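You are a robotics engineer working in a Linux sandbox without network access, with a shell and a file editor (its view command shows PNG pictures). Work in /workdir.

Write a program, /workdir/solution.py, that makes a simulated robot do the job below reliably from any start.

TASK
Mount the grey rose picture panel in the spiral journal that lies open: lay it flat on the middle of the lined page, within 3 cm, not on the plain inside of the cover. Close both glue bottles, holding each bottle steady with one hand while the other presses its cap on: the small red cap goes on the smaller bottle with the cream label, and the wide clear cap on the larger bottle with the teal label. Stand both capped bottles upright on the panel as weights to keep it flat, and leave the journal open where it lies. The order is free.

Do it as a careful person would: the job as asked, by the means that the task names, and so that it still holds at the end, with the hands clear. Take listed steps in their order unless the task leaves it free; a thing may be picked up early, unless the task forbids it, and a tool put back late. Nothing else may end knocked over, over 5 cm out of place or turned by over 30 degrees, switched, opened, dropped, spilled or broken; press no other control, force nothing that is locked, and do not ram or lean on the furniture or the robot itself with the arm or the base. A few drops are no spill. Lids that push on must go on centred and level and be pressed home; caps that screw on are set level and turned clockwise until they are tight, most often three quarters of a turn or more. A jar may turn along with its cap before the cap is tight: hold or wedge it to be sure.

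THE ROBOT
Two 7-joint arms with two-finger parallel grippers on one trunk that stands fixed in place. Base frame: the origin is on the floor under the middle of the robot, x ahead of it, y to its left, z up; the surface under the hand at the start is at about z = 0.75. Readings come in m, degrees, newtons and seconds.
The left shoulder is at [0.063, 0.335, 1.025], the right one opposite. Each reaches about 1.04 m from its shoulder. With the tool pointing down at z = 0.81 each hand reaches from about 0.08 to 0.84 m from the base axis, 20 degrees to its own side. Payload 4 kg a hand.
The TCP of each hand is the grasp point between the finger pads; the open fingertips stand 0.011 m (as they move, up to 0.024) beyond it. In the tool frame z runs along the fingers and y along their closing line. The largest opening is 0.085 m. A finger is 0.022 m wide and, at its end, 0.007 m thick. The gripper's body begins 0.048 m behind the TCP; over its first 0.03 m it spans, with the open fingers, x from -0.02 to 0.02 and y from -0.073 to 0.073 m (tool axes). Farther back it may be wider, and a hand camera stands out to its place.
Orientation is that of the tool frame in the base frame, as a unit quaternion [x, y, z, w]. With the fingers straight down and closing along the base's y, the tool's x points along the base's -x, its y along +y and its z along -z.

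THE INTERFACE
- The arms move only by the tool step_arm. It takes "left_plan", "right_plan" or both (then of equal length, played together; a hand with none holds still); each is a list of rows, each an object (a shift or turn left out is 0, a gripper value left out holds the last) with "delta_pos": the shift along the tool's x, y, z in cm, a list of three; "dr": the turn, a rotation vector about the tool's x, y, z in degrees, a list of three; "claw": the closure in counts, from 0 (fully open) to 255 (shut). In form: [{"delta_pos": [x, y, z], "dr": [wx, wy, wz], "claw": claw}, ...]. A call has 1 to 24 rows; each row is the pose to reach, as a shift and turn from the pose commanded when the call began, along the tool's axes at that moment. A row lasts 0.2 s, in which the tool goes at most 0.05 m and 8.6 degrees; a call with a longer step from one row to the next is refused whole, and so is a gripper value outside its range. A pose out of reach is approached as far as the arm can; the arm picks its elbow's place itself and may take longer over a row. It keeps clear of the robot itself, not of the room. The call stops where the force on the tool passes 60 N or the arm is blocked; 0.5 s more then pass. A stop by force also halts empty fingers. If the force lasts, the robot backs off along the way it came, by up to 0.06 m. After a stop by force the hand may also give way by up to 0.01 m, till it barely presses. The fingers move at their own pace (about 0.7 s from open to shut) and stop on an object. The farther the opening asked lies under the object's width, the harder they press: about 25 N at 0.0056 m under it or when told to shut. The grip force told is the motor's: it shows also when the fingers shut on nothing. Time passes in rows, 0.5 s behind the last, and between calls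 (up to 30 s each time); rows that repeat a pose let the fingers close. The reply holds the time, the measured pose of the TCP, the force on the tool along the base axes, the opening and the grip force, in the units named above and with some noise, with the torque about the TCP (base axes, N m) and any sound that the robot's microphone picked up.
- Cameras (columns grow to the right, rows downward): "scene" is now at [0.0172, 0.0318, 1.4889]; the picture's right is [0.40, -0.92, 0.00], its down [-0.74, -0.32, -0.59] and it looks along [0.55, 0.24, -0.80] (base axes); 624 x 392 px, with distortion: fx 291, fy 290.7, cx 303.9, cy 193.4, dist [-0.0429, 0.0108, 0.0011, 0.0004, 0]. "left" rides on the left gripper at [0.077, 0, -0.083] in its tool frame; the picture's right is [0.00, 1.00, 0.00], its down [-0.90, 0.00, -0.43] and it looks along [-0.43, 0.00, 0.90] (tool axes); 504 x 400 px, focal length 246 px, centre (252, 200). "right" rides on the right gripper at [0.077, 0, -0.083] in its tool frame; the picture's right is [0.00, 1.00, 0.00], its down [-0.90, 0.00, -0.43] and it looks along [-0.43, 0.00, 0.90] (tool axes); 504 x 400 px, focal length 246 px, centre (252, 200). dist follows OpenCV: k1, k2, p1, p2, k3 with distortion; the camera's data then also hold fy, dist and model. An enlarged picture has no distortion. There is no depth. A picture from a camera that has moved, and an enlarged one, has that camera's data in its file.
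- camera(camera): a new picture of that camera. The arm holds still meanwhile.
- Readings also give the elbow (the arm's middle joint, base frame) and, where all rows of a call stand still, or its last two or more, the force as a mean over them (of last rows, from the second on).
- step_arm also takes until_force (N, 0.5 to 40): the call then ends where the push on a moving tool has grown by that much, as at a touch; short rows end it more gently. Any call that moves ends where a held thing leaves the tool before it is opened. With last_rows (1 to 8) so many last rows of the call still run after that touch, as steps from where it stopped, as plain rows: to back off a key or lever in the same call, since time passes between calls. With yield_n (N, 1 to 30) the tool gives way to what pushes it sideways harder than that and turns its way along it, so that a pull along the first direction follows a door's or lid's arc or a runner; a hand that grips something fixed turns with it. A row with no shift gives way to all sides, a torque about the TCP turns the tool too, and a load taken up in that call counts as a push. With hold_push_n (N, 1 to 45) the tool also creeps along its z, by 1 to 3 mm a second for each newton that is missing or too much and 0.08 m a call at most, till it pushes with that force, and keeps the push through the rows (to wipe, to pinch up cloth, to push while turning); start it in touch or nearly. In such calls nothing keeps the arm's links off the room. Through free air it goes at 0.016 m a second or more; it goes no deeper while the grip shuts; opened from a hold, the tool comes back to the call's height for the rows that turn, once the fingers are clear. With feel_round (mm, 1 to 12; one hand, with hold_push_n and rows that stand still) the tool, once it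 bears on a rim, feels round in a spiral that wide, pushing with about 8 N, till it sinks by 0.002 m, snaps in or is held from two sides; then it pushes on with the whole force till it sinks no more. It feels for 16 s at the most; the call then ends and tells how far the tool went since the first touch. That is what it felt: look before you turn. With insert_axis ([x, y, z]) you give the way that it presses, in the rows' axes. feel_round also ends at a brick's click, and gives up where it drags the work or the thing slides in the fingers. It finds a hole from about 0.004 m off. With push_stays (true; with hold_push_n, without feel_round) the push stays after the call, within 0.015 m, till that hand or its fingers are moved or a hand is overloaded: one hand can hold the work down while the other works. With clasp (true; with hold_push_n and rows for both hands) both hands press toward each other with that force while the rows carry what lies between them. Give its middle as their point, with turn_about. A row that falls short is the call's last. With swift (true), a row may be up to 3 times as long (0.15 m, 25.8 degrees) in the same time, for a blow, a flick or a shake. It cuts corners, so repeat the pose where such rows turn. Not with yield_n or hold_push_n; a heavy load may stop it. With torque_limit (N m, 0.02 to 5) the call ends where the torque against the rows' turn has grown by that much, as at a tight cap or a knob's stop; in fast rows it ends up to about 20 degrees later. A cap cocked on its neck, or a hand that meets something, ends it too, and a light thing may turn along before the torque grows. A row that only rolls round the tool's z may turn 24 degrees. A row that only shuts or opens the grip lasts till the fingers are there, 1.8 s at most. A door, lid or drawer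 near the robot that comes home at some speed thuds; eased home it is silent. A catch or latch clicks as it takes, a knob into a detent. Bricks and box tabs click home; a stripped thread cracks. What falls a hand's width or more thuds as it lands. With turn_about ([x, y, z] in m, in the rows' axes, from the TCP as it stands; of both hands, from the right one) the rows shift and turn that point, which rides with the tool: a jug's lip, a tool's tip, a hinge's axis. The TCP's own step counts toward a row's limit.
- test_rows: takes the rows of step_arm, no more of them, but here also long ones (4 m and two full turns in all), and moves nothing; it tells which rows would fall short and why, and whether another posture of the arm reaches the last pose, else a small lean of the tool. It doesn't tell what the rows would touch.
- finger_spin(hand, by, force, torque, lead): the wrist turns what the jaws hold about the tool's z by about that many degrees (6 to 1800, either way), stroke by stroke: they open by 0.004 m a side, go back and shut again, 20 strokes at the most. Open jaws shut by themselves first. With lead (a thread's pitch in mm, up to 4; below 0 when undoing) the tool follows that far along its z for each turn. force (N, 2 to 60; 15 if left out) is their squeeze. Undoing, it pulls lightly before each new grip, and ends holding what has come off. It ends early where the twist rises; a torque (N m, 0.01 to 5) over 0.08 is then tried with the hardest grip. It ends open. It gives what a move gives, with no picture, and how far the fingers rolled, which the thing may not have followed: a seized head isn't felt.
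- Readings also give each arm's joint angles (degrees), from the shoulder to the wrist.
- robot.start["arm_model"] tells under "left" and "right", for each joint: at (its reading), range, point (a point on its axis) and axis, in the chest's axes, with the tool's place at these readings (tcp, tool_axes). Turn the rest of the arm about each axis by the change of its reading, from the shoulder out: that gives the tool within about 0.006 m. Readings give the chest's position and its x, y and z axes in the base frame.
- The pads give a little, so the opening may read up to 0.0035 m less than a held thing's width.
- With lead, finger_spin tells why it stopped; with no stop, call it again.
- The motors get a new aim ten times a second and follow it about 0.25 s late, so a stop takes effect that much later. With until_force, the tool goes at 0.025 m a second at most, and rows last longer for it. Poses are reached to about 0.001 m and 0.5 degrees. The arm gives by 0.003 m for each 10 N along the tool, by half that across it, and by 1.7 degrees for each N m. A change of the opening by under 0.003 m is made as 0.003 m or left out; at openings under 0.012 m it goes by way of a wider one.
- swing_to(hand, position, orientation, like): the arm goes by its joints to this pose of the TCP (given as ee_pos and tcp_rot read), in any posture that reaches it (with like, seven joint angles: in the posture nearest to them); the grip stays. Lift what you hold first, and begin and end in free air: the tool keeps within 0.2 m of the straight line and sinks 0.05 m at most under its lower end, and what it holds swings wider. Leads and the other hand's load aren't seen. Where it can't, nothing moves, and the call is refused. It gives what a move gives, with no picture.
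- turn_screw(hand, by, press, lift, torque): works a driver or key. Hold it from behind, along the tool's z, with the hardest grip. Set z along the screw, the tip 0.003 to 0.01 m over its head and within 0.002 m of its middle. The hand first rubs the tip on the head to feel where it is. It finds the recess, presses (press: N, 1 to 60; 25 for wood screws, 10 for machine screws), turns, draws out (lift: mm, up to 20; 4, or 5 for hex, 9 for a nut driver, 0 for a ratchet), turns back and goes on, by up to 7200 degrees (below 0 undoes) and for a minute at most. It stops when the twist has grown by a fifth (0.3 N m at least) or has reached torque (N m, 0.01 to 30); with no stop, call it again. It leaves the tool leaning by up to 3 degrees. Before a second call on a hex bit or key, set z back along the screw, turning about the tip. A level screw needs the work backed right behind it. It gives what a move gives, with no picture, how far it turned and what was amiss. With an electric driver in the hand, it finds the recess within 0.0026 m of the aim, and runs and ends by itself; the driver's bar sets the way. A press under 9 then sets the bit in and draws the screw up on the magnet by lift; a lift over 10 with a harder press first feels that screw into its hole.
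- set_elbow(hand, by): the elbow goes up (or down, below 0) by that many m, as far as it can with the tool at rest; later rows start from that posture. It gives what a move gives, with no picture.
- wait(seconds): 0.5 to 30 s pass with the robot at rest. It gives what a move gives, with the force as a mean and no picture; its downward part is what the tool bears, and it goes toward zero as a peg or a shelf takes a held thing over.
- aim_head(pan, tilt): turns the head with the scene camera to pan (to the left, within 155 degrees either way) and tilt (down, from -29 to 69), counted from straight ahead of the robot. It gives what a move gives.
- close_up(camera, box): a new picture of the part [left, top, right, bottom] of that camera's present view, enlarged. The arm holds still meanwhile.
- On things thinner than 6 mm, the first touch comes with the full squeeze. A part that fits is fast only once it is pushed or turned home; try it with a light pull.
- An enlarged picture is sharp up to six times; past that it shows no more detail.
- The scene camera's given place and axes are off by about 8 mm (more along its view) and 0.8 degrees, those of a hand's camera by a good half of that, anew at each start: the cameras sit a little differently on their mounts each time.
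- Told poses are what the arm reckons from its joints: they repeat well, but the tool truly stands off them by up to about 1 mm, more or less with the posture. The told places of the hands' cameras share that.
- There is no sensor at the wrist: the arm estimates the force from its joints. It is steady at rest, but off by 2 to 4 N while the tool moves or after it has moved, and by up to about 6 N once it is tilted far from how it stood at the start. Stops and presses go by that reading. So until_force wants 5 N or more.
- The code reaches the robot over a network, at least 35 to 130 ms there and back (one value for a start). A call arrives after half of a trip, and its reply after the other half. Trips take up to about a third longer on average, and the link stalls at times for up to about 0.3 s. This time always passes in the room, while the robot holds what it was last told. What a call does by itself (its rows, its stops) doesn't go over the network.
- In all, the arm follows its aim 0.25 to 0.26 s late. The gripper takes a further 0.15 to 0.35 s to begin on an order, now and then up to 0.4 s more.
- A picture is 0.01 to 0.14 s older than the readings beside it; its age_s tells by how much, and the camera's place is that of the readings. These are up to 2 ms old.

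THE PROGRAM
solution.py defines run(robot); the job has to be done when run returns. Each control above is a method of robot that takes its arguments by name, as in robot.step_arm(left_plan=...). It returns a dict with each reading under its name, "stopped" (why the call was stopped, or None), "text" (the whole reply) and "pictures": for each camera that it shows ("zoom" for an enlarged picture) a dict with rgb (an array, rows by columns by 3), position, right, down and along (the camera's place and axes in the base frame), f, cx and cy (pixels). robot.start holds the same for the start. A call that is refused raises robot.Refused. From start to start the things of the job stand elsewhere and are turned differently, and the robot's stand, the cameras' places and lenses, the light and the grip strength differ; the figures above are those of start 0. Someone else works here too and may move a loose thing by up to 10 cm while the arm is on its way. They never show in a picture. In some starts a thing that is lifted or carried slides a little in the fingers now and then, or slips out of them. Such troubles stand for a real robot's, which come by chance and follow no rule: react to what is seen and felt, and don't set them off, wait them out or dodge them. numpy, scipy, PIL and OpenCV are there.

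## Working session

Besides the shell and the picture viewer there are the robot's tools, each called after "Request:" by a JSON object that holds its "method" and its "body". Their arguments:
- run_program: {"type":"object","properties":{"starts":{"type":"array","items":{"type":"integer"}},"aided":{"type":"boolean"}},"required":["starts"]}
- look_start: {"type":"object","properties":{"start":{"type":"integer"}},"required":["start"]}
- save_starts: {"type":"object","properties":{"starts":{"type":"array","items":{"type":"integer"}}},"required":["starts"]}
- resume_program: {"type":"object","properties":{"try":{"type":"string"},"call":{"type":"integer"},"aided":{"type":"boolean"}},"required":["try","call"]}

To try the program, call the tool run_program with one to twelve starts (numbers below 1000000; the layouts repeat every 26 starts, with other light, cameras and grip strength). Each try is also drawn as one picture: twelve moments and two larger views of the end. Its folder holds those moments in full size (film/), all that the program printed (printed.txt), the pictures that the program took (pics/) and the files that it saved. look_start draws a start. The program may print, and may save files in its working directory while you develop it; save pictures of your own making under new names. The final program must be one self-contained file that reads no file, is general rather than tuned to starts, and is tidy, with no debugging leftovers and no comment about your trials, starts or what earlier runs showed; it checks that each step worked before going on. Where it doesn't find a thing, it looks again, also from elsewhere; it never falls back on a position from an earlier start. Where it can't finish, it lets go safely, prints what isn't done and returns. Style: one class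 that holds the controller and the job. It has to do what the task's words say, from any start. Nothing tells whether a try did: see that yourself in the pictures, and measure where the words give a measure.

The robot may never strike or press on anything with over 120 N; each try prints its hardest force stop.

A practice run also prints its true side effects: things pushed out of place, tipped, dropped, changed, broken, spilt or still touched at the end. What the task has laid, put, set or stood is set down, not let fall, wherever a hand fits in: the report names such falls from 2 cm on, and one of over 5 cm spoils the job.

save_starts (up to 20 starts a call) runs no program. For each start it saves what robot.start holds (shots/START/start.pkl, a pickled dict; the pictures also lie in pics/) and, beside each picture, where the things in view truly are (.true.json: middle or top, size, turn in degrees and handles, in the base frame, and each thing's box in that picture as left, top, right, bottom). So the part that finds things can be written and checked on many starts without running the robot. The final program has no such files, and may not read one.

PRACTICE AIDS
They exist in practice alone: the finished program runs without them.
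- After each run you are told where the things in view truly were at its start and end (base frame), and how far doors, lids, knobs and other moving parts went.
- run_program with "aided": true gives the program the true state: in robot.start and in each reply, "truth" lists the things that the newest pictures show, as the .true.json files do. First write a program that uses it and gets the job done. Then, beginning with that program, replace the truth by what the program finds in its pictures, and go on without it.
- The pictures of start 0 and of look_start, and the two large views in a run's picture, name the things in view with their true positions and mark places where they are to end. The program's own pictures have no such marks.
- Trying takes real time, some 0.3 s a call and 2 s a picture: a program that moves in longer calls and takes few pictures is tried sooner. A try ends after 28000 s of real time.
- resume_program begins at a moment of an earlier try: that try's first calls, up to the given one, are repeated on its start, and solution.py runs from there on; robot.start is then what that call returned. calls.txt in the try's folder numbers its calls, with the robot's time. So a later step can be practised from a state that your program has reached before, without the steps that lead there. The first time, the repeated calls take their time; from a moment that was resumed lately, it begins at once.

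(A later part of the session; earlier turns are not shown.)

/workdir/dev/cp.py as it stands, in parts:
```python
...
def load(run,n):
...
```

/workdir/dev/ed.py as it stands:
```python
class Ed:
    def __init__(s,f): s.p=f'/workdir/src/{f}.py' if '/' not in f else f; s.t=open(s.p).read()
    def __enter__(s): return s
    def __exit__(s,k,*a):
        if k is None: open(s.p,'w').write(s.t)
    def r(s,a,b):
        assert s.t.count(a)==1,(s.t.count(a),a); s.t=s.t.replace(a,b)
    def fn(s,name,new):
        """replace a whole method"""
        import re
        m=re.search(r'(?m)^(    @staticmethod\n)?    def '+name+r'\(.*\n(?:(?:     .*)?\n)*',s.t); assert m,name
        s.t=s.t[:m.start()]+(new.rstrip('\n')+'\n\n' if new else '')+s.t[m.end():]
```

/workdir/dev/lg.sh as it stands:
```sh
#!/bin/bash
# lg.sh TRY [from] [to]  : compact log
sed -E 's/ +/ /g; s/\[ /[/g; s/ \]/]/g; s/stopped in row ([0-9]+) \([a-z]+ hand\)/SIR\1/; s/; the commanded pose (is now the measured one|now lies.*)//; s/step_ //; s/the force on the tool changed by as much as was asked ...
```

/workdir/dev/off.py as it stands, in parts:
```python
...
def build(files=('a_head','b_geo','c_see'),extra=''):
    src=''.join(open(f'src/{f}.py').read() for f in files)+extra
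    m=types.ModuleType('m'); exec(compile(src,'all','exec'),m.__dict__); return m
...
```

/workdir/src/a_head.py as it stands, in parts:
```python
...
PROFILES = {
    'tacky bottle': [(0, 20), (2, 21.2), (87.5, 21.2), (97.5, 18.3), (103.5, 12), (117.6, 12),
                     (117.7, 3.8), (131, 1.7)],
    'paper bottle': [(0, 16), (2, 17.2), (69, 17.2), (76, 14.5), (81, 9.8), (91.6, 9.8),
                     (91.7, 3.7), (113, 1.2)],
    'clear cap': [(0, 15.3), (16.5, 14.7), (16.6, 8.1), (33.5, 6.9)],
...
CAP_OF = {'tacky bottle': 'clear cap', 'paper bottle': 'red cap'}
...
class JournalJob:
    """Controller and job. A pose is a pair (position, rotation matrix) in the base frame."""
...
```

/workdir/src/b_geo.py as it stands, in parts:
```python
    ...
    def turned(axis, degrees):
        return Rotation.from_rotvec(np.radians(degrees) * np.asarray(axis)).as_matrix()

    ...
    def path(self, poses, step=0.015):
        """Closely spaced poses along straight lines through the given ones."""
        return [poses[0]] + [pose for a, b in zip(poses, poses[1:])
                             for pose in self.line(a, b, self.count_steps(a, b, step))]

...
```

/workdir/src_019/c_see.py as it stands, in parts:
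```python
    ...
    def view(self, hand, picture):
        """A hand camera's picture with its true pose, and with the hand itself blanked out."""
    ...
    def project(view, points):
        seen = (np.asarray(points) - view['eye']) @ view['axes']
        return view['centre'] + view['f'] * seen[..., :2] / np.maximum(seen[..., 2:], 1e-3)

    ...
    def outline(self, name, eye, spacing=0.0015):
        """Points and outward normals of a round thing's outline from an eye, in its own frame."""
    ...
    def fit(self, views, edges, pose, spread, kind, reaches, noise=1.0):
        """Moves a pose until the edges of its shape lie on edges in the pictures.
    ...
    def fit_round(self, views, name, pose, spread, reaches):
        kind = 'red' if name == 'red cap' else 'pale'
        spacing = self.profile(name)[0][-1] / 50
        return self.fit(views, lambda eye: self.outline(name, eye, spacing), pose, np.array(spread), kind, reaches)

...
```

View /workdir/v/a.png

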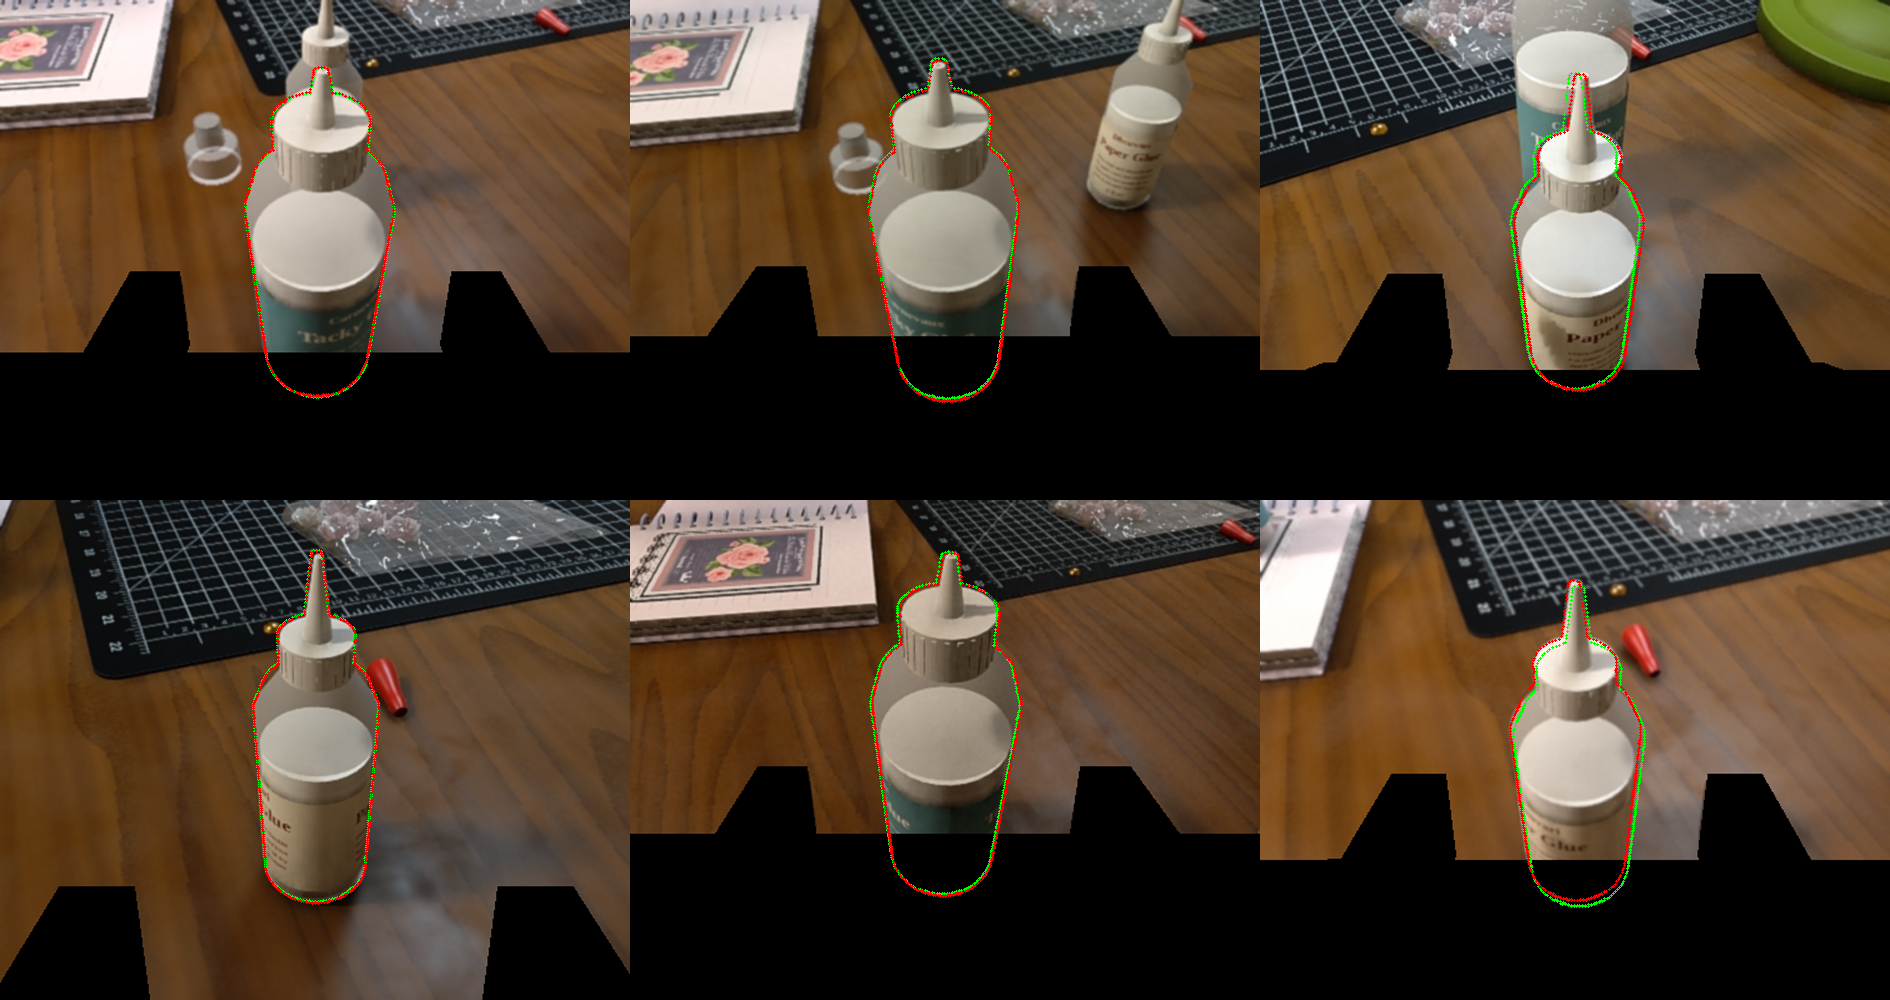

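```bash
cd /workdir; for s in 12 13 15 16 17 18 19 20 21; do echo == $s; dev/lg.sh 022_start$s 0 420 250 | grep -E "\] (touch|press) |first touch|heard" | sed -E 's/q \[[^]]*\]//' | head -9 | cut -c1-190; done
```

```text
== 12
[125 t200] touch [-0.439 0.327 104.602]
[126 t203] left [0.49 -0.025 0.895]  F [-2.1, 1.4, 3.2] gap 0.0136 H[1 2 2]/0 the left tool went since the first touch: [-0.0005, -0.0001, -0.0016] | heard: snap | SIR4: it sank and bears ag
[126 t203] press [-0.482 0.102 102.697] [-2.1 1.4 3.2]
== 13
[110 t184] touch [0.418 0.42 105.498]
[111 t188] left [0.588 -0.021 0.896]  F [0.7, 1.3, -1.0] gap 0.0137 H[0 -1 0]/0 the left tool went since the first touch: [0.0003, 0.0012, -0.0011] | heard: snap | SIR4: it sank and bears ag
[111 t188] press [1.473 0.889 103.908] [0.7 1.3 -1.]
[216 t337] left [0.685 0.011 0.856]  F [1.9, -2.0, -3.2] gap 0.0123 H[0 -1 1]/4 heard: snap | SIR8: touch
[216 t337] touch [-0.743 0.466 91.529]
== 15
[128 t198] touch [-0.527 -0.235 105.004]
[129 t215] left [0.531 -0.022 0.897]  F [-2.2, 0.3, 10.2] gap 0.0148 H[0 1 0]/1 the left tool went since the first touch: [-0.0013, 0.0015, 0.0]
[129 t215] press [-0.642 0.556 104.813] [-2.2 0.3 10.2]
[130 t232] left [0.53 -0.02 0.897]  F [1.3, -2.5, 10.7] gap 0.0137 H[0 0 0]/1 the left tool went since the first touch: [-0.001, 0.0012, 0.0]
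[130 t232] press [-1.094 2.033 104.724] [1.3 -2.5 10.7]
== 16
[126 t216] touch [0.15 -0.534 105.397]
[127 t233] left [0.534 -0.022 0.897]  F [2.3, -1.7, 10.0] gap 0.0135 H[1 2 -1]/0 the left tool went since the first touch: [-0.0014, 0.0013, -0.0002]
[127 t233] press [-0.066 -0.358 104.909] [2.3 -1.7 10.]
[128 t239] left [0.536 -0.022 0.896]  F [0.5, 0.4, 0.8] gap 0.0135 H[1 2 1]/0 the left tool went since the first touch: [0.0022, -0.0005, -0.0012] | heard: snap | SIR4: it sank and bears aga
[128 t239] press [0.443 -1.537 103.795] [0.5 0.4 0.8]
[229 t380] left [0.606 0.027 0.857]  F [-0.4, -2.3, 0.3] gap 0.0124 H[0 1 0]/4 heard: snap | SIR8: touch
[229 t380] touch [0.13 0.478 92.718]
== 17
[143 t234] touch [0.148 -0.843 104.499]
[144 t252] left [0.532 -0.024 0.896]  F [2.6, 0.2, 8.5] gap 0.0141 H[0 1 1]/1 the left tool went since the first touch: [-0.0021, -0.0009, 0.0]
[144 t252] press [-0.807 -2.434 104.303] [2.6 0.2 8.5]
[145 t268] left [0.534 -0.024 0.896]  F [-2.1, 0.1, 3.3] gap 0.0137 H[1 0 1]/0 the left tool went since the first touch: [0.0021, 0.0005, -0.001] | heard: snap | SIR4: it sank and bears agai
[145 t268] press [0.315 -2.239 103.495] [-2.1 0.1 3.3]
[246 t407] left [0.619 0.044 0.856]  F [-3.9, -4.8, 5.7] gap 0.0128 H[0 0 2]/4 heard: snap | SIR8: touch
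[246 t407] touch [-0.751 -1.678 91.056]
== 18
[246 t355] touch [-0.624 -0.303 104.9]
[247 t372] left [0.533 -0.072 0.896]  F [0.2, -3.8, 7.8] gap 0.0147 H[1 1 1]/0 the left tool went since the first touch: [-0.0015, 0.0017, -0.0001]
[247 t372] press [-1.653 0.642 104.524] [0.2 -3.8 7.8]
[248 t389] left [0.531 -0.071 0.896]  F [2.6, -4.4, 8.5] gap 0.0141 H[1 1 0]/1 the left tool went since the first touch: [-0.0014, 0.0011, -0.0001]
[248 t389] press [-1.99 1.152 104.317] [2.6 -4.4 8.5]
[401 t603] touch [0.409 2.403 94.047]
[402 t607] left [0.621 -0.022 0.856]  F [-1.4, -0.3, 2.1] gap 0.0124 H[-2 -3 1]/3 the left tool went since the first touch: [-0.0002, 0.0013, -0.0016] | heard: snap | SIR4: it sank and bears
[402 t607] press [0.239 3.071 92.2] [-1.4 -0.3 2.1]
== 19
[125 t211] touch [0.861 -1.136 116.402]
[126 t216] left [0.476 -0.01 0.896]  F [-1.3, 1.5, -0.3] gap 0.0136 H[0 -2 1]/3 the left tool went since the first touch: [0.0011, 0.0021, -0.0126] | heard: snap | SIR4: it sank and bears ag
[126 t216] press [0.867 1.847 103.399] [-1.3 1.5 -0.3]
[227 t356] touch [-0.047 0.557 95.041]
[228 t360] left [0.606 0.04 0.857]  F [2.1, -1.0, -1.3] gap 0.012 H[1 0 0]/2 the left tool went since the first touch: [-0.0004, 0.0002, -0.0018] | heard: snap | SIR4: it sank and bears agai
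[228 t360] press [-0.291 0.266 93.434] [2.1 -1. -1.3]
== 20
[147 t246] touch [0.439 0.285 104.699]
[148 t256] left [0.542 -0.021 0.896]  F [-0.2, 2.3, 0.8] gap 0.0136 H[0 1 1]/0 the left tool went since the first touch: [0.0011, 0.0006, -0.001] | heard: snap | SIR4: it sank and bears agai
[148 t256] press [0.021 -0.935 103.802] [-0.2 2.3 0.8]
[335 t496] left [0.578 0.045 0.858]  F [-0.7, 1.6, 1.9] gap 0.0121 H[-2 -1 1]/5 heard: snap | SIR5: touch
[335 t496] touch [0.516 -0.578 92.373]
== 21
[125 t196] touch [0.255 -0.266 104.997]
[126 t214] left [0.489 0.028 0.897]  F [0.7, -2.4, 6.2] gap 0.0135 H[0 -1 0]/0 the left tool went since the first touch: [-0.0011, 0.0011, -0.0003]
[126 t214] press [0.13 0.831 104.403] [0.7 -2.4 6.2]
[127 t223] left [0.491 0.029 0.896]  F [1.5, -0.4, -0.1] gap 0.0135 H[0 -2 1]/0 the left tool went since the first touch: [0.0022, 0.0002, -0.0009] | heard: snap | SIR4: it sank and bears ag
[127 t223] press [0.634 0.313 103.487] [1.5 -0.4 -0.1]
[219 t356] left [0.559 0.078 0.856]  F [-0.5, -1.0, -0.6] gap 0.0124 H[-1 -1 2]/5 heard: snap | SIR8: touch
[219 t356] touch [-0.187 0.091 91.412]
```

```bash
cd /workdir; nproc; cat > dev/t_again.py <<'E'
import sys,re,os; sys.path.insert(0,'dev')
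from cp import *
from multiprocessing import Pool
N={'tacky bottle':'tacky glue bottle','paper bottle':'paper glue bottle'}
def cases():
    out=[]
    for d in sorted(glob.glob('runs/02[2]*')+glob.glob('runs/019*')):
        seen={}
        for l in open(d+'/log.txt'):
            m=re.match(r'\[(\d+) t\d+\] again (\w+ bottle)',l)
            if m:
                seen[m.group(2)]=seen.get(m.group(2),0)+1
                if seen[m.group(2)]<=5: out.append((d[5:],int(m.group(1)),m.group(2)))
    return out
def one(c):
    run,n,name=c
    f=glob.glob(f'runs/{run}/cp_{n:03d}_again.pkl')[0]
    m=build(('a_head','b_geo','c_see','d_job'))
    d=pickle.loads(zlib.decompress(open(f,'rb').read()))
    j=m.JournalJob(types.SimpleNamespace(start=d['job']['state'])); j.__dict__.update(d['job'])
    V=[dict(v,rgb=v['rgb'].astype(np.float32)) for v in d['views']]; t=d['truth'][N[name]]
    cz=t['centre'][2]-m.PROFILES[name][-1][0]/2000
    if t.get('tilt',0)>5 or cz>0.755: return None
    cap={'tacky bottle':'clear glue cap','paper bottle':'red nozzle cap'}[name]
    j.capped={name} if cap in d['truth'] and d['truth'][cap]['centre'][2]>0.85 else set()
    tp=np.r_[t['centre'][:2],0.75]; rng=np.random.default_rng(n); res=[]
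    for off in (0.003,0.003,0.012,0.02,0.03,0.045):
        g=tp+off*j.turned(m.UP,rng.uniform(0,360))[:,0]
        pose,share=j.fit_round(V,name,(g,np.eye(3)),[0.005,0.005,0,0,0,0],(0.006,0.003,0.0015))
        res.append((1000*np.linalg.norm(pose[0]-tp),share))
    return c,res
if __name__=='__main__':
    R=[r for r in Pool(4).map(one,cases()) if r]
    A=np.array([r[1] for r in R]); good=A[:,:2].reshape(-1,2); bad=A[:,2:].reshape(-1,2)
    print(len(R),'present: err',np.percentile(good[:,0],[50,90,99,100]).round(1),'share',np.percentile(good[:,1],[0,2,10,50]).round(2))
    far=bad[bad[:,0]>7]; print('moved, not converged:',len(far),'share',np.percentile(far[:,1],[50,90,98,100]).round(2))
    for r in sorted(R,key=lambda r:r[1][0][1])[:5]: print(r[0],np.round(r[1][:2],2).tolist())
E
time python3 dev/t_again.py; cat dev/off.py
```

```text
2
141 present: err [1.2 2.3 3.7 4.1] share [0.26 0.35 0.45 0.59]
moved, not converged: 528 share [0.14 0.24 0.32 0.48]
('022_start18', 148, 'paper bottle') [[0.99, 0.26], [0.99, 0.26]]
('022_start18', 124, 'paper bottle') [[1.05, 0.31], [1.06, 0.31]]
('022_start12', 91, 'tacky bottle') [[2.5, 0.34], [2.49, 0.34]]
('022_start20', 296, 'paper bottle') [[2.51, 0.36], [2.53, 0.36]]
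('022_start18', 228, 'tacky bottle') [[1.28, 0.38], [1.27, 0.38]]
import sys,pickle,types,time,numpy as np,cv2
sys.path.insert(0,'dev')
np.set_printoptions(precision=4,suppress=True,linewidth=200)
def build(files=('a_head','b_geo','c_see'),extra=''):
    src=''.join(open(f'src/{f}.py').read() for f in files)+extra
    m=types.ModuleType('m'); exec(compile(src,'all','exec'),m.__dict__); return m
EXTRA='''
    verbose=False
    def note(self,*a):
        if self.verbose: print('    ',*[np.round(v,3) if not isinstance(v,str) else v for v in a])
'''
def job(m,start):
    return m.JournalJob(types.SimpleNamespace(start=start))
real	0m11.945s
user	0m22.294s
sys	0m0.530s
```

```bash
cd /workdir; cp src/c_see.py /tmp/c0.py
try(){ cp /tmp/c0.py src/c_see.py; python3 - "$@" <<'E'
import sys; sys.path.insert(0,'dev')
from ed import Ed
a=sys.argv[1:]
with Ed('c_see') as e:
    for x,y in zip(a[::2],a[1::2]): e.r(x,y)
E
python3 dev/t_again.py | head -4; }
A="fall = np.maximum(-np.gradient(cv2.blur(tones, (3, 1)), axis=1), 0)"
B="np.array(spread), kind, reaches)"
echo log; try "$A" "fall = np.maximum(-np.gradient(cv2.blur(np.log(tones + 10), (3, 1)), axis=1), 0)"
echo noise2; try "$B" "np.array(spread), kind, reaches, 2.0)"
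echo log+noise2; try "$A" "fall = np.maximum(-np.gradient(cv2.blur(np.log(tones + 10), (3, 1)), axis=1), 0)" "$B" "np.array(spread), kind, reaches, 2.0)"
echo log+noise1.5; try "$A" "fall = np.maximum(-np.gradient(cv2.blur(np.log(tones + 10), (3, 1)), axis=1), 0)" "$B" "np.array(spread), kind, reaches, 1.5)"
cp /tmp/c0.py src/c_see.py
```

```text
log
141 present: err [1.2 2.4 3.5 4. ] share [0.23 0.34 0.44 0.59]
moved, not converged: 523 share [0.13 0.24 0.32 0.44]
('022_start18', 148, 'paper bottle') [[1.05, 0.23], [0.97, 0.23]]
('022_start18', 124, 'paper bottle') [[1.08, 0.28], [1.05, 0.29]]
noise2
141 present: err [1.2 2.3 3.7 4.1] share [0.57 0.61 0.66 0.75]
moved, not converged: 528 share [0.24 0.39 0.49 0.6 ]
('019_start5', 279, 'paper bottle') [[0.82, 0.57], [0.84, 0.59]]
('022_start14', 91, 'tacky bottle') [[1.1, 0.6], [1.05, 0.65]]
log+noise2
141 present: err [1.2 2.5 3.5 4. ] share [0.58 0.6  0.68 0.77]
moved, not converged: 524 share [0.24 0.39 0.46 0.62]
('022_start18', 124, 'paper bottle') [[1.05, 0.58], [1.06, 0.58]]
('019_start5', 279, 'paper bottle') [[0.86, 0.59], [0.89, 0.59]]
log+noise1.5
141 present: err [1.2 2.4 3.5 4. ] share [0.36 0.5  0.59 0.72]
moved, not converged: 523 share [0.19 0.32 0.4  0.52]
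('022_start18', 124, 'paper bottle') [[1.06, 0.39], [1.03, 0.39]]
('022_start18', 148, 'paper bottle') [[1.14, 0.39], [1.02, 0.36]]
```

```bash
cd /workdir; python3 - <<'E'
import sys; sys.path.insert(0,'dev')
from ed import Ed
with Ed('c_see') as e:
    e.r("def fit(self, views, edges, pose, spread, kind, reaches, noise=1.0):","def fit(self, views, edges, pose, spread, kind, reaches, noise=1.0, slack=0.0003):")
    e.r("max(0.7, 0.0003 * view['f']","max(0.7, slack * view['f']")
    e.r("""        spread is the doubt in the shift and the turn. Returns the pose and the share of edges met.
""","""        spread is the doubt in the shift and the turn, noise that in the pictures and slack that in the shape.
        Returns the pose and the share of edges met.
""")
    e.r("""        return self.fit(views, lambda eye: self.outline(name, eye, spacing), pose, np.array(spread), kind, reaches)""",
"""        return self.fit(views, lambda eye: self.outline(name, eye, spacing), pose, np.array(spread), kind, reaches,
                        slack=0.0006 if name in CAP_OF else 0.0003)""")
E
python3 dev/t_again.py | head -3; dev/lg.sh 022_start17 250 292 170 | grep -v "^ " | grep -v "way " | sed -E 's/q \[[^]]*\]//'
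```

```text
141 present: err [1.2 2.3 3.7 4.1] share [0.5  0.56 0.63 0.73]
moved, not converged: 528 share [0.22 0.35 0.44 0.54]
('022_start12', 91, 'tacky bottle') [[2.58, 0.5], [2.57, 0.51]]
[250 t411] left [0.631 0.115 1.004]  F [-0.9, -4.9, 4.5] gap 0.0252 
[251 t415] left [0.459 0.4 1.079]  F [-1.2, 0.3, 3.0] gap 0.0252 
[252 t417] left [0.459 0.4 1.079]  F [-0.8, 0.2, 2.9] gap 0.0848 
[252 t417] == checkpoint capped
[253 t419] right [0.615 0.023 0.853]  F [1.3, -2.3, -1.4] gap 0.0336 H[0 -1 0]/0 
[255 t424] right [0.393 0.211 0.854]  F [1.1, -3.2, -2.0] gap 0.0336 H[0 -1 0]/0 
[256 t425] right [0.371 0.231 0.853]  F [1.2, -3.5, -2.8] gap 0.0336 H[0 -1 0]/0 
[257 t427] right [0.371 0.229 0.852]  F [0.7, -4.0, -0.8] gap 0.0336 H[0 -2 1]/1 
[258 t429] right [0.371 0.23 0.822]  F [0.0, -5.4, -0.6] gap 0.0336 H[1 -1 0]/0 SIR11: touch
[258 t429] down paper bottle [0.492 0.212 -0.209]
[259 t431] right [0.371 0.229 0.822]  F [1.2, -4.4, -1.7] gap 0.046 
[260 t432] right [0.359 0.164 0.847]  F [1.0, -1.0, -0.4] gap 0.046 
[262 t434] right [0.359 0.165 1.024]  F [-0.4, -2.2, -3.3] gap 0.046 
[263 t441] swing right [0.46 -0.399 1.08]  F [0.3, -1.2, 0.4] gap 0.046 
[264 t443] right [0.46 -0.399 1.08]  F [0.7, -0.5, 0.3] gap 0.0848 
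[265 t445] left [0.379 0.22 1.091]  F [1.0, 0.3, 3.6] gap 0.0848 
[265 t445] right [0.381 -0.222 1.089]  F [-0.4, -1.2, 0.0] gap 0.0848 
[268 t447] left [0.48 0.22 1.089]  F [-0.2, 0.3, 0.9] gap 0.0848 
[268 t447] right [0.479 -0.22 1.09]  F [-0.1, -0.3, -0.8] gap 0.0848 
[271 t449] left [0.6 0.219 1.089]  F [-1.8, -0.8, 1.9] gap 0.0848 
[271 t449] right [0.6 -0.22 1.09]  F [0.9, -3.2, -1.1] gap 0.0848 
[273 t449] == checkpoint survey
[273 t449] page 0.669 [0.151 2.238] 1.0
[273 t449] on journal tacky bottle 0.119
[273 t449] tacky bottle [0.435 0.255 0.75] 0.605 0.663 0.403 0.011
[273 t449] tacky bottle [0.582 -0.195 0.75] 0.6 0.402 0.0 0.0
[273 t449] tacky bottle [0.72 0.225 0.75] 0.502 0.492 0.61 0.557
[273 t449] tacky bottle [0.39 0.192 0.75] 0.486 0.338 0.0 0.0
[273 t449] on journal paper bottle 0.06
[273 t449] paper bottle [0.585 -0.198 0.75] 0.766 0.597 0.0 0.0
[273 t449] paper bottle [0.978 -0.078 0.75] 0.676 0.56 0.04 0.841
[273 t449] paper bottle [0.588 -0.171 0.75] 0.634 0.459 0.0 0.0
[273 t449] paper bottle [0.399 0.195 0.75] 0.547 0.472 0.0 0.0
[273 t449] panel [0.413 0.244 0.767] 0.457 0.781
[274 t454] left [0.62 0.141 1.04]  F [-1.4, -0.1, 3.2] gap 0.0848 
[274 t454] right [0.62 -0.139 1.041]  F [1.3, -1.5, 2.5] gap 0.0848 
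[277 t457] left [0.46 0.151 1.021]  F [-0.5, -0.4, 2.7] gap 0.0848 
[277 t457] right [0.46 -0.15 1.02]  F [-0.6, -0.7, -1.5] gap 0.0848 
[280 t460] left [0.551 0.339 1.05]  F [-0.3, -0.8, 1.9] gap 0.0848 
[280 t460] right [0.55 -0.339 1.05]  F [-0.3, -1.6, 0.4] gap 0.0848 
[282 t460] == checkpoint survey
[282 t460] page 0.664 [0.151 2.238] 0.996
[282 t460] on journal tacky bottle 0.476
[283 t462] left [0.46 0.399 1.08]  F [0.4, 0.6, 0.6] gap 0.0848 
[283 t462] right [0.46 -0.401 1.081]  F [1.8, -0.3, 0.1] gap 0.0848 
[283 t462] survey [0.409 0.252 0.766] tacky bottle [0.44 0.256 0.767] paper bottle [0.585 -0.198 0.75] panel [0.406 0.245 0.767]
[283 t462] == checkpoint step
[284 t468] swing right [0.62 -0.099 1.03]  F [1.4, -3.6, -0.6] gap 0.0848 
[285 t470] right [0.62 -0.099 1.03]  F [1.2, -3.7, -0.6] gap 0.0619 
[287 t472] right [0.536 -0.281 0.964]  F [1.4, -1.2, -1.5] gap 0.0619 
[288 t474] right [0.536 -0.281 0.839]  F [0.0, -2.7, -1.1] gap 0.0619 
[289 t474] == checkpoint again
[289 t474] again paper bottle [0.681 0.255 -0.] 0.133
[290 t474] on journal paper bottle 0.0
[290 t474] paper bottle [0.55 -0.239 0.75] 0.562 0.3 0.0 0.0
[290 t474] paper bottle [0.556 -0.212 0.75] 0.333 0.186 0.0 0.0
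[290 t474] paper bottle [0.586 -0.2 0.75] 0.229 0.155 0.0 0.0
[290 t474] paper bottle [0.586 -0.161 0.75] 0.225 0.127 0.0 0.0
[290 t474] self.stand_on_panel(name)
<run_path>.Trouble: the paper bottle is not where it was

[290 t474] == checkpoint trouble
[292 t476] right [0.537 -0.282 1.025]  F [-1.1, -3.7, -1.9] gap 0.0619 
```

```bash
cd /workdir; dev/lg.sh 022_start18 56 66 230 | grep -v "^ " ; echo; python3 dev/ev.py 022_start18 | cut -c880-1800; python3 dev/ev.py 022_start20 | cut -c750-1300
```

```text
[56 t80] right [0.395 -0.51 0.75] q [-70 89 -15 69 -34 99 65] F [0.0, 1.6, -2.0] gap 0.0283 
[57 t81] right [0.396 -0.51 0.751] q [-70 89 -16 69 -34 99 65] F [0.4, 0.2, 0.1] gap 0.0013 
[57 t81] grip panel 1.3 [-8.945 0.128 54.857]
[58 t82] right [0.394 -0.511 0.779] q [-71 86 -16 72 -34 99 65] F [-0.7, 0.3, -3.5] gap 0.0013 H[-4 -2 -1]/0 
[59 t85] right [0.395 -0.511 0.794] q [-68 99 -55 48 4 118 47] F [-2.3, 2.2, -4.3] gap 0.0013 H[-2 -3 -1]/9 right hand out of reach, approached as far as the arm can: row 6 (row 6: joint 6 at its end (1 is at the shoulder); short 
[59 t85] yield
<run_path>.Trouble: the right hand fell short

[59 t85] == checkpoint trouble
[60 t86] right [0.394 -0.511 0.833] q [-69 95 -56 53 1 117 44] F [-0.3, 0.7, -4.7] gap 0.0013 H[-1 -2 -1]/9 
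[61 t86] way right 2
[62 t88] right [0.396 -0.509 0.791] q [-88 96 -51 74 -6 88 38] F [-1.5, 0.7, -2.4] gap 0.0013 H[-4 -1 -1]/1 
[63 t91] elbow [0.226 -0.713 1.08] [-65.9 82.6 -6.6 74.5 -41.3 102.9 69.7]
[64 t94] right [0.396 -0.51 0.751] q [-66 88 -6 70 -41 103 70] F [-1.4, 0.8, -2.6] gap 0.0013 H[-3 -1 0]/0 
[65 t95] right [0.396 -0.51 0.751] q [-66 88 -6 70 -41 103 70] F [-1.1, 1.0, -3.4] gap 0.0128 
[66 t97] right [0.376 -0.577 0.751] q [-71 92 -9 55 -37 112 63] F [0.1, 1.0, -2.6] gap 0.0128 

 0.464 228:again tacky bottle [-0.128 -0.334 -0. ] 0.371 231:tacky 240:clear P P !! the cap did not snap onto the tacky bottle 295:red 312:again paper bottle [3.081 0.621 -0. ] 0.429 315:again paper bottle [0.409 0.333 0. ] 0.248 318:paper 322:H[-1,0,11]/0 !! the right hand met nothing below it 325:H[-1,1,7]/0 358:again paper bottle [3.112 0.251 -0. ] 0.434 361:again paper bottle [0.367 0.661 -0. ] 0.277 364:paper 374:again paper bottle [0.356 0.113 -0. ] 0.393 377:again paper bottle [0.723 0.748 0. ] 0.277 380:paper 391:red 402:<snap> P !! not all things were found !! not all things were found !! not all things were found !! not all things were found !! not all things were found !! not all things were found !! not all things were found !! not all things were found || ['Not done: cap the tacky bottle; stand the tacky bottle on the panel', 'calls 571 time 814.1']
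ain paper bottle [-0.166 -1.958 0. ] 0.403 314:paper 325:red 335:<snap> 375:park tacky bottle 381:again tacky bottle [0.302 1.755 0. ] 0.087 386:again tacky bottle [3.376 -0.566 0. ] 0.35 389:again tacky bottle [3.493 -1.657 -0. ] 0.267 !! the tacky bottle is not where it was !! no room or reach to take the paper bottle !! no room or reach to take the paper bottle !! no room or reach to take the paper bottle !! no room or reach to take the paper bottle !! no room or reach to take the paper bottle !! no room or reach to take the paper bottle !! n
```

```bash
cd /workdir; dev/lg.sh 022_start18 266 330 200 | grep -v "^ " | grep -vE "way |== check|\] (tacky|paper) bottle|\] red |\] clear|left " | sed -E 's/q \[[^]]*\]//'; echo ------; dev/lg.sh 022_start20 339 376 200 | grep -v "^ " | grep -vE "way |== check|\] (tacky|paper) bottle|\] red |\] clear|left " | sed -E 's/q \[[^]]*\]//'
```

```text
[268 t422] right [0.48 -0.22 1.09]  F [-3.6, 0.1, 0.4] gap 0.0853 
[271 t424] right [0.601 -0.221 1.091]  F [-0.5, -1.4, 0.7] gap 0.0853 
[273 t424] page 0.691 [0.123 4.067] 0.885
[273 t424] on journal tacky bottle 0.0
[273 t424] panel [0.409 0.2 0.767] 0.357 0.891
[274 t430] right [0.619 -0.14 1.04]  F [-3.9, 1.1, 1.5] gap 0.0853 
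[277 t432] right [0.461 -0.151 1.02]  F [-1.1, 2.1, 0.5] gap 0.0853 
[280 t434] right [0.549 -0.339 1.049]  F [-2.8, -1.3, -0.9] gap 0.0853 
[282 t434] page 0.68 [0.102 3.226] 0.858
[282 t434] on journal tacky bottle 0.0
[284 t440] right [0.459 -0.4 1.08]  F [-2.5, 0.1, -0.1] gap 0.0853 
[289 t447] again red cap [3.43 1.011 -0.] 0.951
[291 t448] again red cap [0.3 -0.56 -0.] 0.908
[295 t453] grip red cap 12.8 [-12.372 0.38 15.727]
[302 t463] again red cap [0.165 0.513 -0.] 0.853
[307 t475] swing right [0.62 -0.1 1.03]  F [-0.4, 0.0, -0.7] gap 0.0853 
[308 t477] right [0.62 -0.099 1.03]  F [-0.4, -0.1, -0.9] gap 0.0624 
[310 t479] right [0.594 -0.174 0.965]  F [-1.3, -0.7, -1.1] gap 0.0624 
[311 t480] right [0.594 -0.173 0.839]  F [-2.0, -0.8, -2.0] gap 0.0624 
[312 t480] again paper bottle [3.081 0.621 -0.] 0.429
[314 t483] right [0.626 -0.125 0.818]  F [-0.7, -0.9, -1.4] gap 0.0624 
[315 t483] again paper bottle [0.409 0.333 0.] 0.248
[317 t484] right [0.644 -0.091 0.805]  F [-0.7, -0.9, -0.5] gap 0.0624 
[318 t486] right [0.644 -0.091 0.805]  F [-1.2, 0.0, -0.8] gap 0.0332 
[318 t486] grip paper bottle 33.2 [-50.908 0.196 21.561]
[318 t486] station [0.614 -0.041 0.75] 70
[319 t488] right [0.643 -0.091 0.844]  F [-0.4, -1.2, -1.6] gap 0.0332 H[-1 1 0]/0 
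[321 t489] right [0.613 -0.043 0.844]  F [0.2, -0.6, -3.3] gap 0.0332 H[-1 0 1]/0 
[322 t492] right [0.613 -0.043 0.794]  F [0.3, 1.4, -1.2] gap 0.0332 H[-1 0 11]/0 
[322 t492] yield
<run_path>.Trouble: the right hand met nothing below it

[323 t494] right [0.613 -0.043 0.834]  F [1.3, -0.6, -2.2] gap 0.0332 H[-1 0 11]/0 
[325 t496] right [0.645 -0.09 0.845]  F [-0.8, -0.2, -3.0] gap 0.0332 H[-1 1 7]/0 
[326 t499] right [0.644 -0.09 0.805]  F [-2.1, -2.3, -2.1] gap 0.0332 H[-1 1 7]/0 
[327 t500] right [0.644 -0.09 0.805]  F [-2.5, -1.3, -1.5] gap 0.0447 
[328 t502] right [0.611 -0.147 0.829]  F [-2.3, -0.6, -1.0] gap 0.0447 
[330 t503] right [0.611 -0.148 1.024]  F [-1.0, -0.1, 0.2] gap 0.0447 
------
[342 t509] right [0.571 0.026 0.854]  F [-0.3, 3.7, -4.0] gap 0.0332 H[0 -2 0]/0 
[344 t513] right [0.382 0.246 0.853]  F [0.3, 1.5, -1.4] gap 0.0332 H[1 -2 0]/0 
[345 t516] right [0.382 0.247 0.823]  F [-0.6, 2.2, -0.1] gap 0.0332 H[0 -2 0]/0 SIR11: touch
[345 t516] down paper bottle [-0.478 1.224 -0.294]
[346 t517] right [0.382 0.245 0.823]  F [0.1, 1.9, -0.3] gap 0.0451 
[347 t520] right [0.36 0.184 0.846]  F [-0.1, 2.0, -2.3] gap 0.0451 
[349 t522] right [0.359 0.185 1.025]  F [-0.7, 2.1, -1.8] gap 0.0451 
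[350 t528] swing right [0.46 -0.4 1.08]  F [1.0, 1.3, -1.5] gap 0.0451 
[351 t530] right [0.46 -0.4 1.08]  F [1.0, 1.2, -1.5] gap 0.0851 
[352 t532] right [0.381 -0.221 1.091]  F [-1.6, 0.9, -1.4] gap 0.0851 
[355 t534] right [0.479 -0.22 1.089]  F [-1.9, 2.3, -0.7] gap 0.0851 
[358 t536] right [0.6 -0.22 1.09]  F [-1.2, 2.7, 0.1] gap 0.0851 
[360 t536] page 0.712 [0.209 2.073] 1.0
[360 t536] on journal tacky bottle 0.0
[360 t536] on journal paper bottle 0.0
[360 t536] panel [0.433 0.257 0.767] 0.449 0.429
[360 t536] panel [0.426 0.264 0.751] 0.381 0.729
[361 t545] right [0.621 -0.14 1.041]  F [0.1, 1.3, -0.1] gap 0.0851 
[364 t547] right [0.459 -0.151 1.02]  F [0.7, 0.7, 0.8] gap 0.0851 
[367 t549] right [0.551 -0.339 1.05]  F [-0.5, 2.4, -0.7] gap 0.0851 
[369 t549] page 0.71 [0.197 1.802] 1.0
[369 t549] on journal paper bottle 0.119
[370 t555] right [0.461 -0.401 1.08]  F [-1.6, 1.3, -1.0] gap 0.0851 
[375 t561] panel [0.415 0.261 0.767] 0.566 0.738
[375 t561] park tacky bottle
[376 t567] swing right [0.621 -0.1 1.03]  F [0.4, 1.5, -1.9] gap 0.0851 
```

```bash
cd /workdir; ls runs/022_start20/film | head -20; cat > /tmp/b.py <<'E'
import sys,re; sys.path.insert(0,'dev')
from cp import *
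for run,name in (('022_start18','tacky glue bottle'),('022_start20','paper glue bottle')):
    last=None
    for f in sorted(glob.glob(f'runs/{run}/cp_*.pkl')):
        d=pickle.loads(zlib.decompress(open(f,'rb').read())); t=d['truth'].get(name)
        if t and (last is None or np.linalg.norm(np.array(t['centre'])-last)>0.01): print(f,t['centre'],t.get('tilt')); last=np.array(t['centre'])
E
python3 /tmp/b.py; dev/lg.sh 022_start18 248 266 200 | grep -v "^ " | grep -vE "way |== check" ; dev/lg.sh 022_start18 284 284; dev/lg.sh 022_start20 370 392 200 | grep -v "^ " | grep -vE "way |== check"| sed -E 's/q \[[^]]*\]//'
```

```text
00_0s.png
01_51s.png
02_75s.png
03_112s.png
04_164s.png
05_211s.png
06_302s.png
07_373s.png
08_513s.png
09_717s.png
10_797s.png
11_917s.png
runs/022_start18/cp_014_survey.pkl [0.715, 0.028, 0.815] 0
runs/022_start18/cp_226_again.pkl [0.533, -0.072, 0.815] 0
runs/022_start18/cp_273_survey.pkl [0.525, -0.061, 0.771] 90
runs/022_start20/cp_014_survey.pkl [0.731, 0.076, 0.806] 0
runs/022_start20/cp_309_again.pkl [0.573, 0.026, 0.806] 0
runs/022_start20/cp_360_survey.pkl [0.383, 0.247, 0.823] 0
runs/022_start20/cp_389_again.pkl [0.385, 0.305, 0.784] 90
[248 t389] left [0.531 -0.071 0.896] q [38 49 -4 60 4 71 -112] F [2.6, -4.4, 8.5] gap 0.0141 H[1 1 0]/1 the left tool went since the first touch: [-0.0014, 0.0011, -0.0001]
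[248 t389] press [-1.99 1.152 104.317] [2.6 -4.4 8.5]
[248 t389] Traceback (most recent call last):
<run_path>.Trouble: the cap did not snap onto the tacky bottle

[249 t390] left [0.529 -0.068 0.93] q [38 47 -4 56 3 77 -112] F [-1.2, -0.4, 1.4] gap 0.0137 H[1 0 1]/1 
[251 t393] left [0.521 0.049 0.832] q [26 44 -9 84 8 53 -83] F [0.3, -0.4, 1.5] gap 0.0132 H[1 0 -2]/11 
[252 t396] left [0.521 0.048 0.797] q [26 47 -8 85 8 49 -83] F [-1.3, -0.4, 1.8] gap 0.0132 H[1 -1 -2]/11 SIR11: touch
[253 t398] left [0.521 0.048 0.797] q [26 47 -9 85 8 49 -83] F [-1.0, -0.6, 1.3] gap 0.0252 
[254 t399] left [0.521 0.049 0.868] q [26 41 -9 81 7 58 -82] F [0.0, -0.6, 1.1] gap 0.0252 
[255 t400] right [0.534 -0.077 0.817] q [-14 62 -15 118 76 -57 2] F [-0.9, 1.7, -2.1] gap 0.0536 
[256 t402] right [0.511 -0.139 0.841] q [-22 57 -12 121 86 -60 -1] F [-0.4, 0.7, -2.6] gap 0.0536 
[258 t403] left [0.519 0.048 0.955] q [26 36 -9 74 6 71 -81] F [0.2, -1.2, 0.5] gap 0.0252 
[259 t406] left [0.458 0.4 1.08] q [-18 13 -10 85 2 82 7] F [0.6, -1.0, 0.7] gap 0.0252 
[260 t408] left [0.458 0.399 1.08] q [-18 13 -10 86 2 82 8] F [0.7, -1.0, 2.2] gap 0.0853 
[262 t410] right [0.511 -0.139 1.026] q [-24 29 -14 120 98 -63 -35] F [-0.8, -1.1, -1.4] gap 0.0536 
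[263 t418] swing right [0.461 -0.401 1.08] q [-11 13 -2 85 0 82 10] F [-0.7, 0.2, 0.1] gap 0.0536 
[264 t419] right [0.46 -0.4 1.08] q [-11 13 -2 85 0 82 10] F [-1.1, -0.4, 0.1] gap 0.0853 
[265 t421] left [0.38 0.221 1.09] q [0 5 -20 94 2 82 -21] F [0.4, 0.0, 0.6] gap 0.0853 
[265 t421] right [0.38 -0.22 1.09] q [7 4 -13 94 1 82 -20] F [-2.6, -0.8, 0.3] gap 0.0853 
[284 t440] left [0.46 0.4 1.081] q [-22 14 -16 85 4 82 6] F [-0.1, -0.6, -0.1] gap 0.0853 
[284 t440] right [0.459 -0.4 1.08] q [-13 13 -3 86 0 81 10] F [-2.5, 0.1, -0.1] gap 0.0853 
[284 t440] survey [0.409 0.199 0.766] paper bottle [0.642 -0.089 0.75] red cap [0.807 0.137 0.759] panel [0.41 0.2 0.767]
[284 t440] == checkpoint step
[370 t555] left [0.46 0.401 1.079]  F [-2.0, -1.1, 0.9] gap 0.0847 
[370 t555] right [0.461 -0.401 1.08]  F [-1.6, 1.3, -1.0] gap 0.0851 
[370 t555] survey [0.414 0.254 0.766] tacky bottle [0.456 0.272 0.75] panel [0.426 0.264 0.751]
[371 t556] left [0.46 0.401 1.079]  F [-2.1, -1.1, 1.0] gap 0.066 
[373 t560] left [0.431 0.283 0.948]  F [-1.1, 0.5, 0.7] gap 0.066 
[374 t561] left [0.43 0.283 0.938]  F [-1.4, 1.4, 0.5] gap 0.066 
[375 t561] panel [0.415 0.261 0.767] 0.566 0.738
[375 t561] park tacky bottle
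[376 t567] swing right [0.621 -0.1 1.03]  F [0.4, 1.5, -1.9] gap 0.0851 
[377 t569] right [0.621 -0.1 1.03]  F [0.5, 1.4, -1.9] gap 0.07 
[379 t572] right [0.406 0.188 0.965]  F [0.3, 0.5, 0.6] gap 0.07 
[380 t574] right [0.407 0.189 0.851]  F [1.0, 1.7, -1.0] gap 0.07 
[381 t574] again tacky bottle [0.302 1.755 0.] 0.087
[382 t574] on journal tacky bottle 0.583
[383 t575] right [0.408 0.189 0.852]  F [1.2, 1.2, -0.9] gap 0.07 
[385 t576] right [0.403 0.191 0.867]  F [0.4, 1.5, -3.5] gap 0.07 
[386 t576] again tacky bottle [3.376 -0.566 0.] 0.35
[387 t576] on journal tacky bottle 0.583
[388 t578] right [0.432 0.241 0.848]  F [0.5, 0.9, -0.5] gap 0.07 
[389 t578] again tacky bottle [3.493 -1.657 -0.] 0.267
[390 t578] on journal tacky bottle 0.167
[390 t578] tacky bottle [0.474 0.301 0.75] 0.347 0.185 0.239 0.0
[390 t578] tacky bottle [0.489 0.322 0.75] 0.312 0.219 0.0 0.0
[390 t578] tacky bottle [0.543 0.412 0.75] 0.302 0.253 0.0 0.0
[390 t578] tacky bottle [0.459 0.271 0.75] 0.301 0.149 0.0 0.034
[390 t578] ion.py", line 1084, in drag_panel
<run_path>.Trouble: the tacky bottle is not where it was

[392 t579] left [0.43 0.284 0.949]  F [-0.4, 0.8, -0.5] gap 0.066 
```

```bash
cd /workdir; cat > /tmp/c.py <<'E'
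import sys; sys.path.insert(0,'dev')
from cp import *
rows=[]
for run,n in [('022_start17',282),('022_start20',369),('022_start15',None)]:
    if n is None: n=int(sorted(glob.glob(f'runs/{run}/cp_*survey*'))[-1].split('cp_')[1][:3])
    m,j,V,T=load(run,n); ims=[]
    for k in (0,1,2,3,8,10):
        if k>=len(V): ims.append(np.zeros((300,300,3),np.uint8)); continue
        v=V[k]; c=j.project(v,j.page[0]+[0,0,0.04]); im=np.nan_to_num(v['rgb']).clip(0,255).astype(np.uint8)[...,::-1]
        M=np.array([[1.5,0,150-1.5*c[0]],[0,1.5,150-1.5*c[1]]]); ims.append(cv2.warpAffine(im,M,(300,300),flags=cv2.INTER_CUBIC))
    rows.append(np.hstack(ims))
cv2.imwrite('v/a.png',np.vstack(rows))
E
python3 /tmp/c.py
```

```text
(no output)
```

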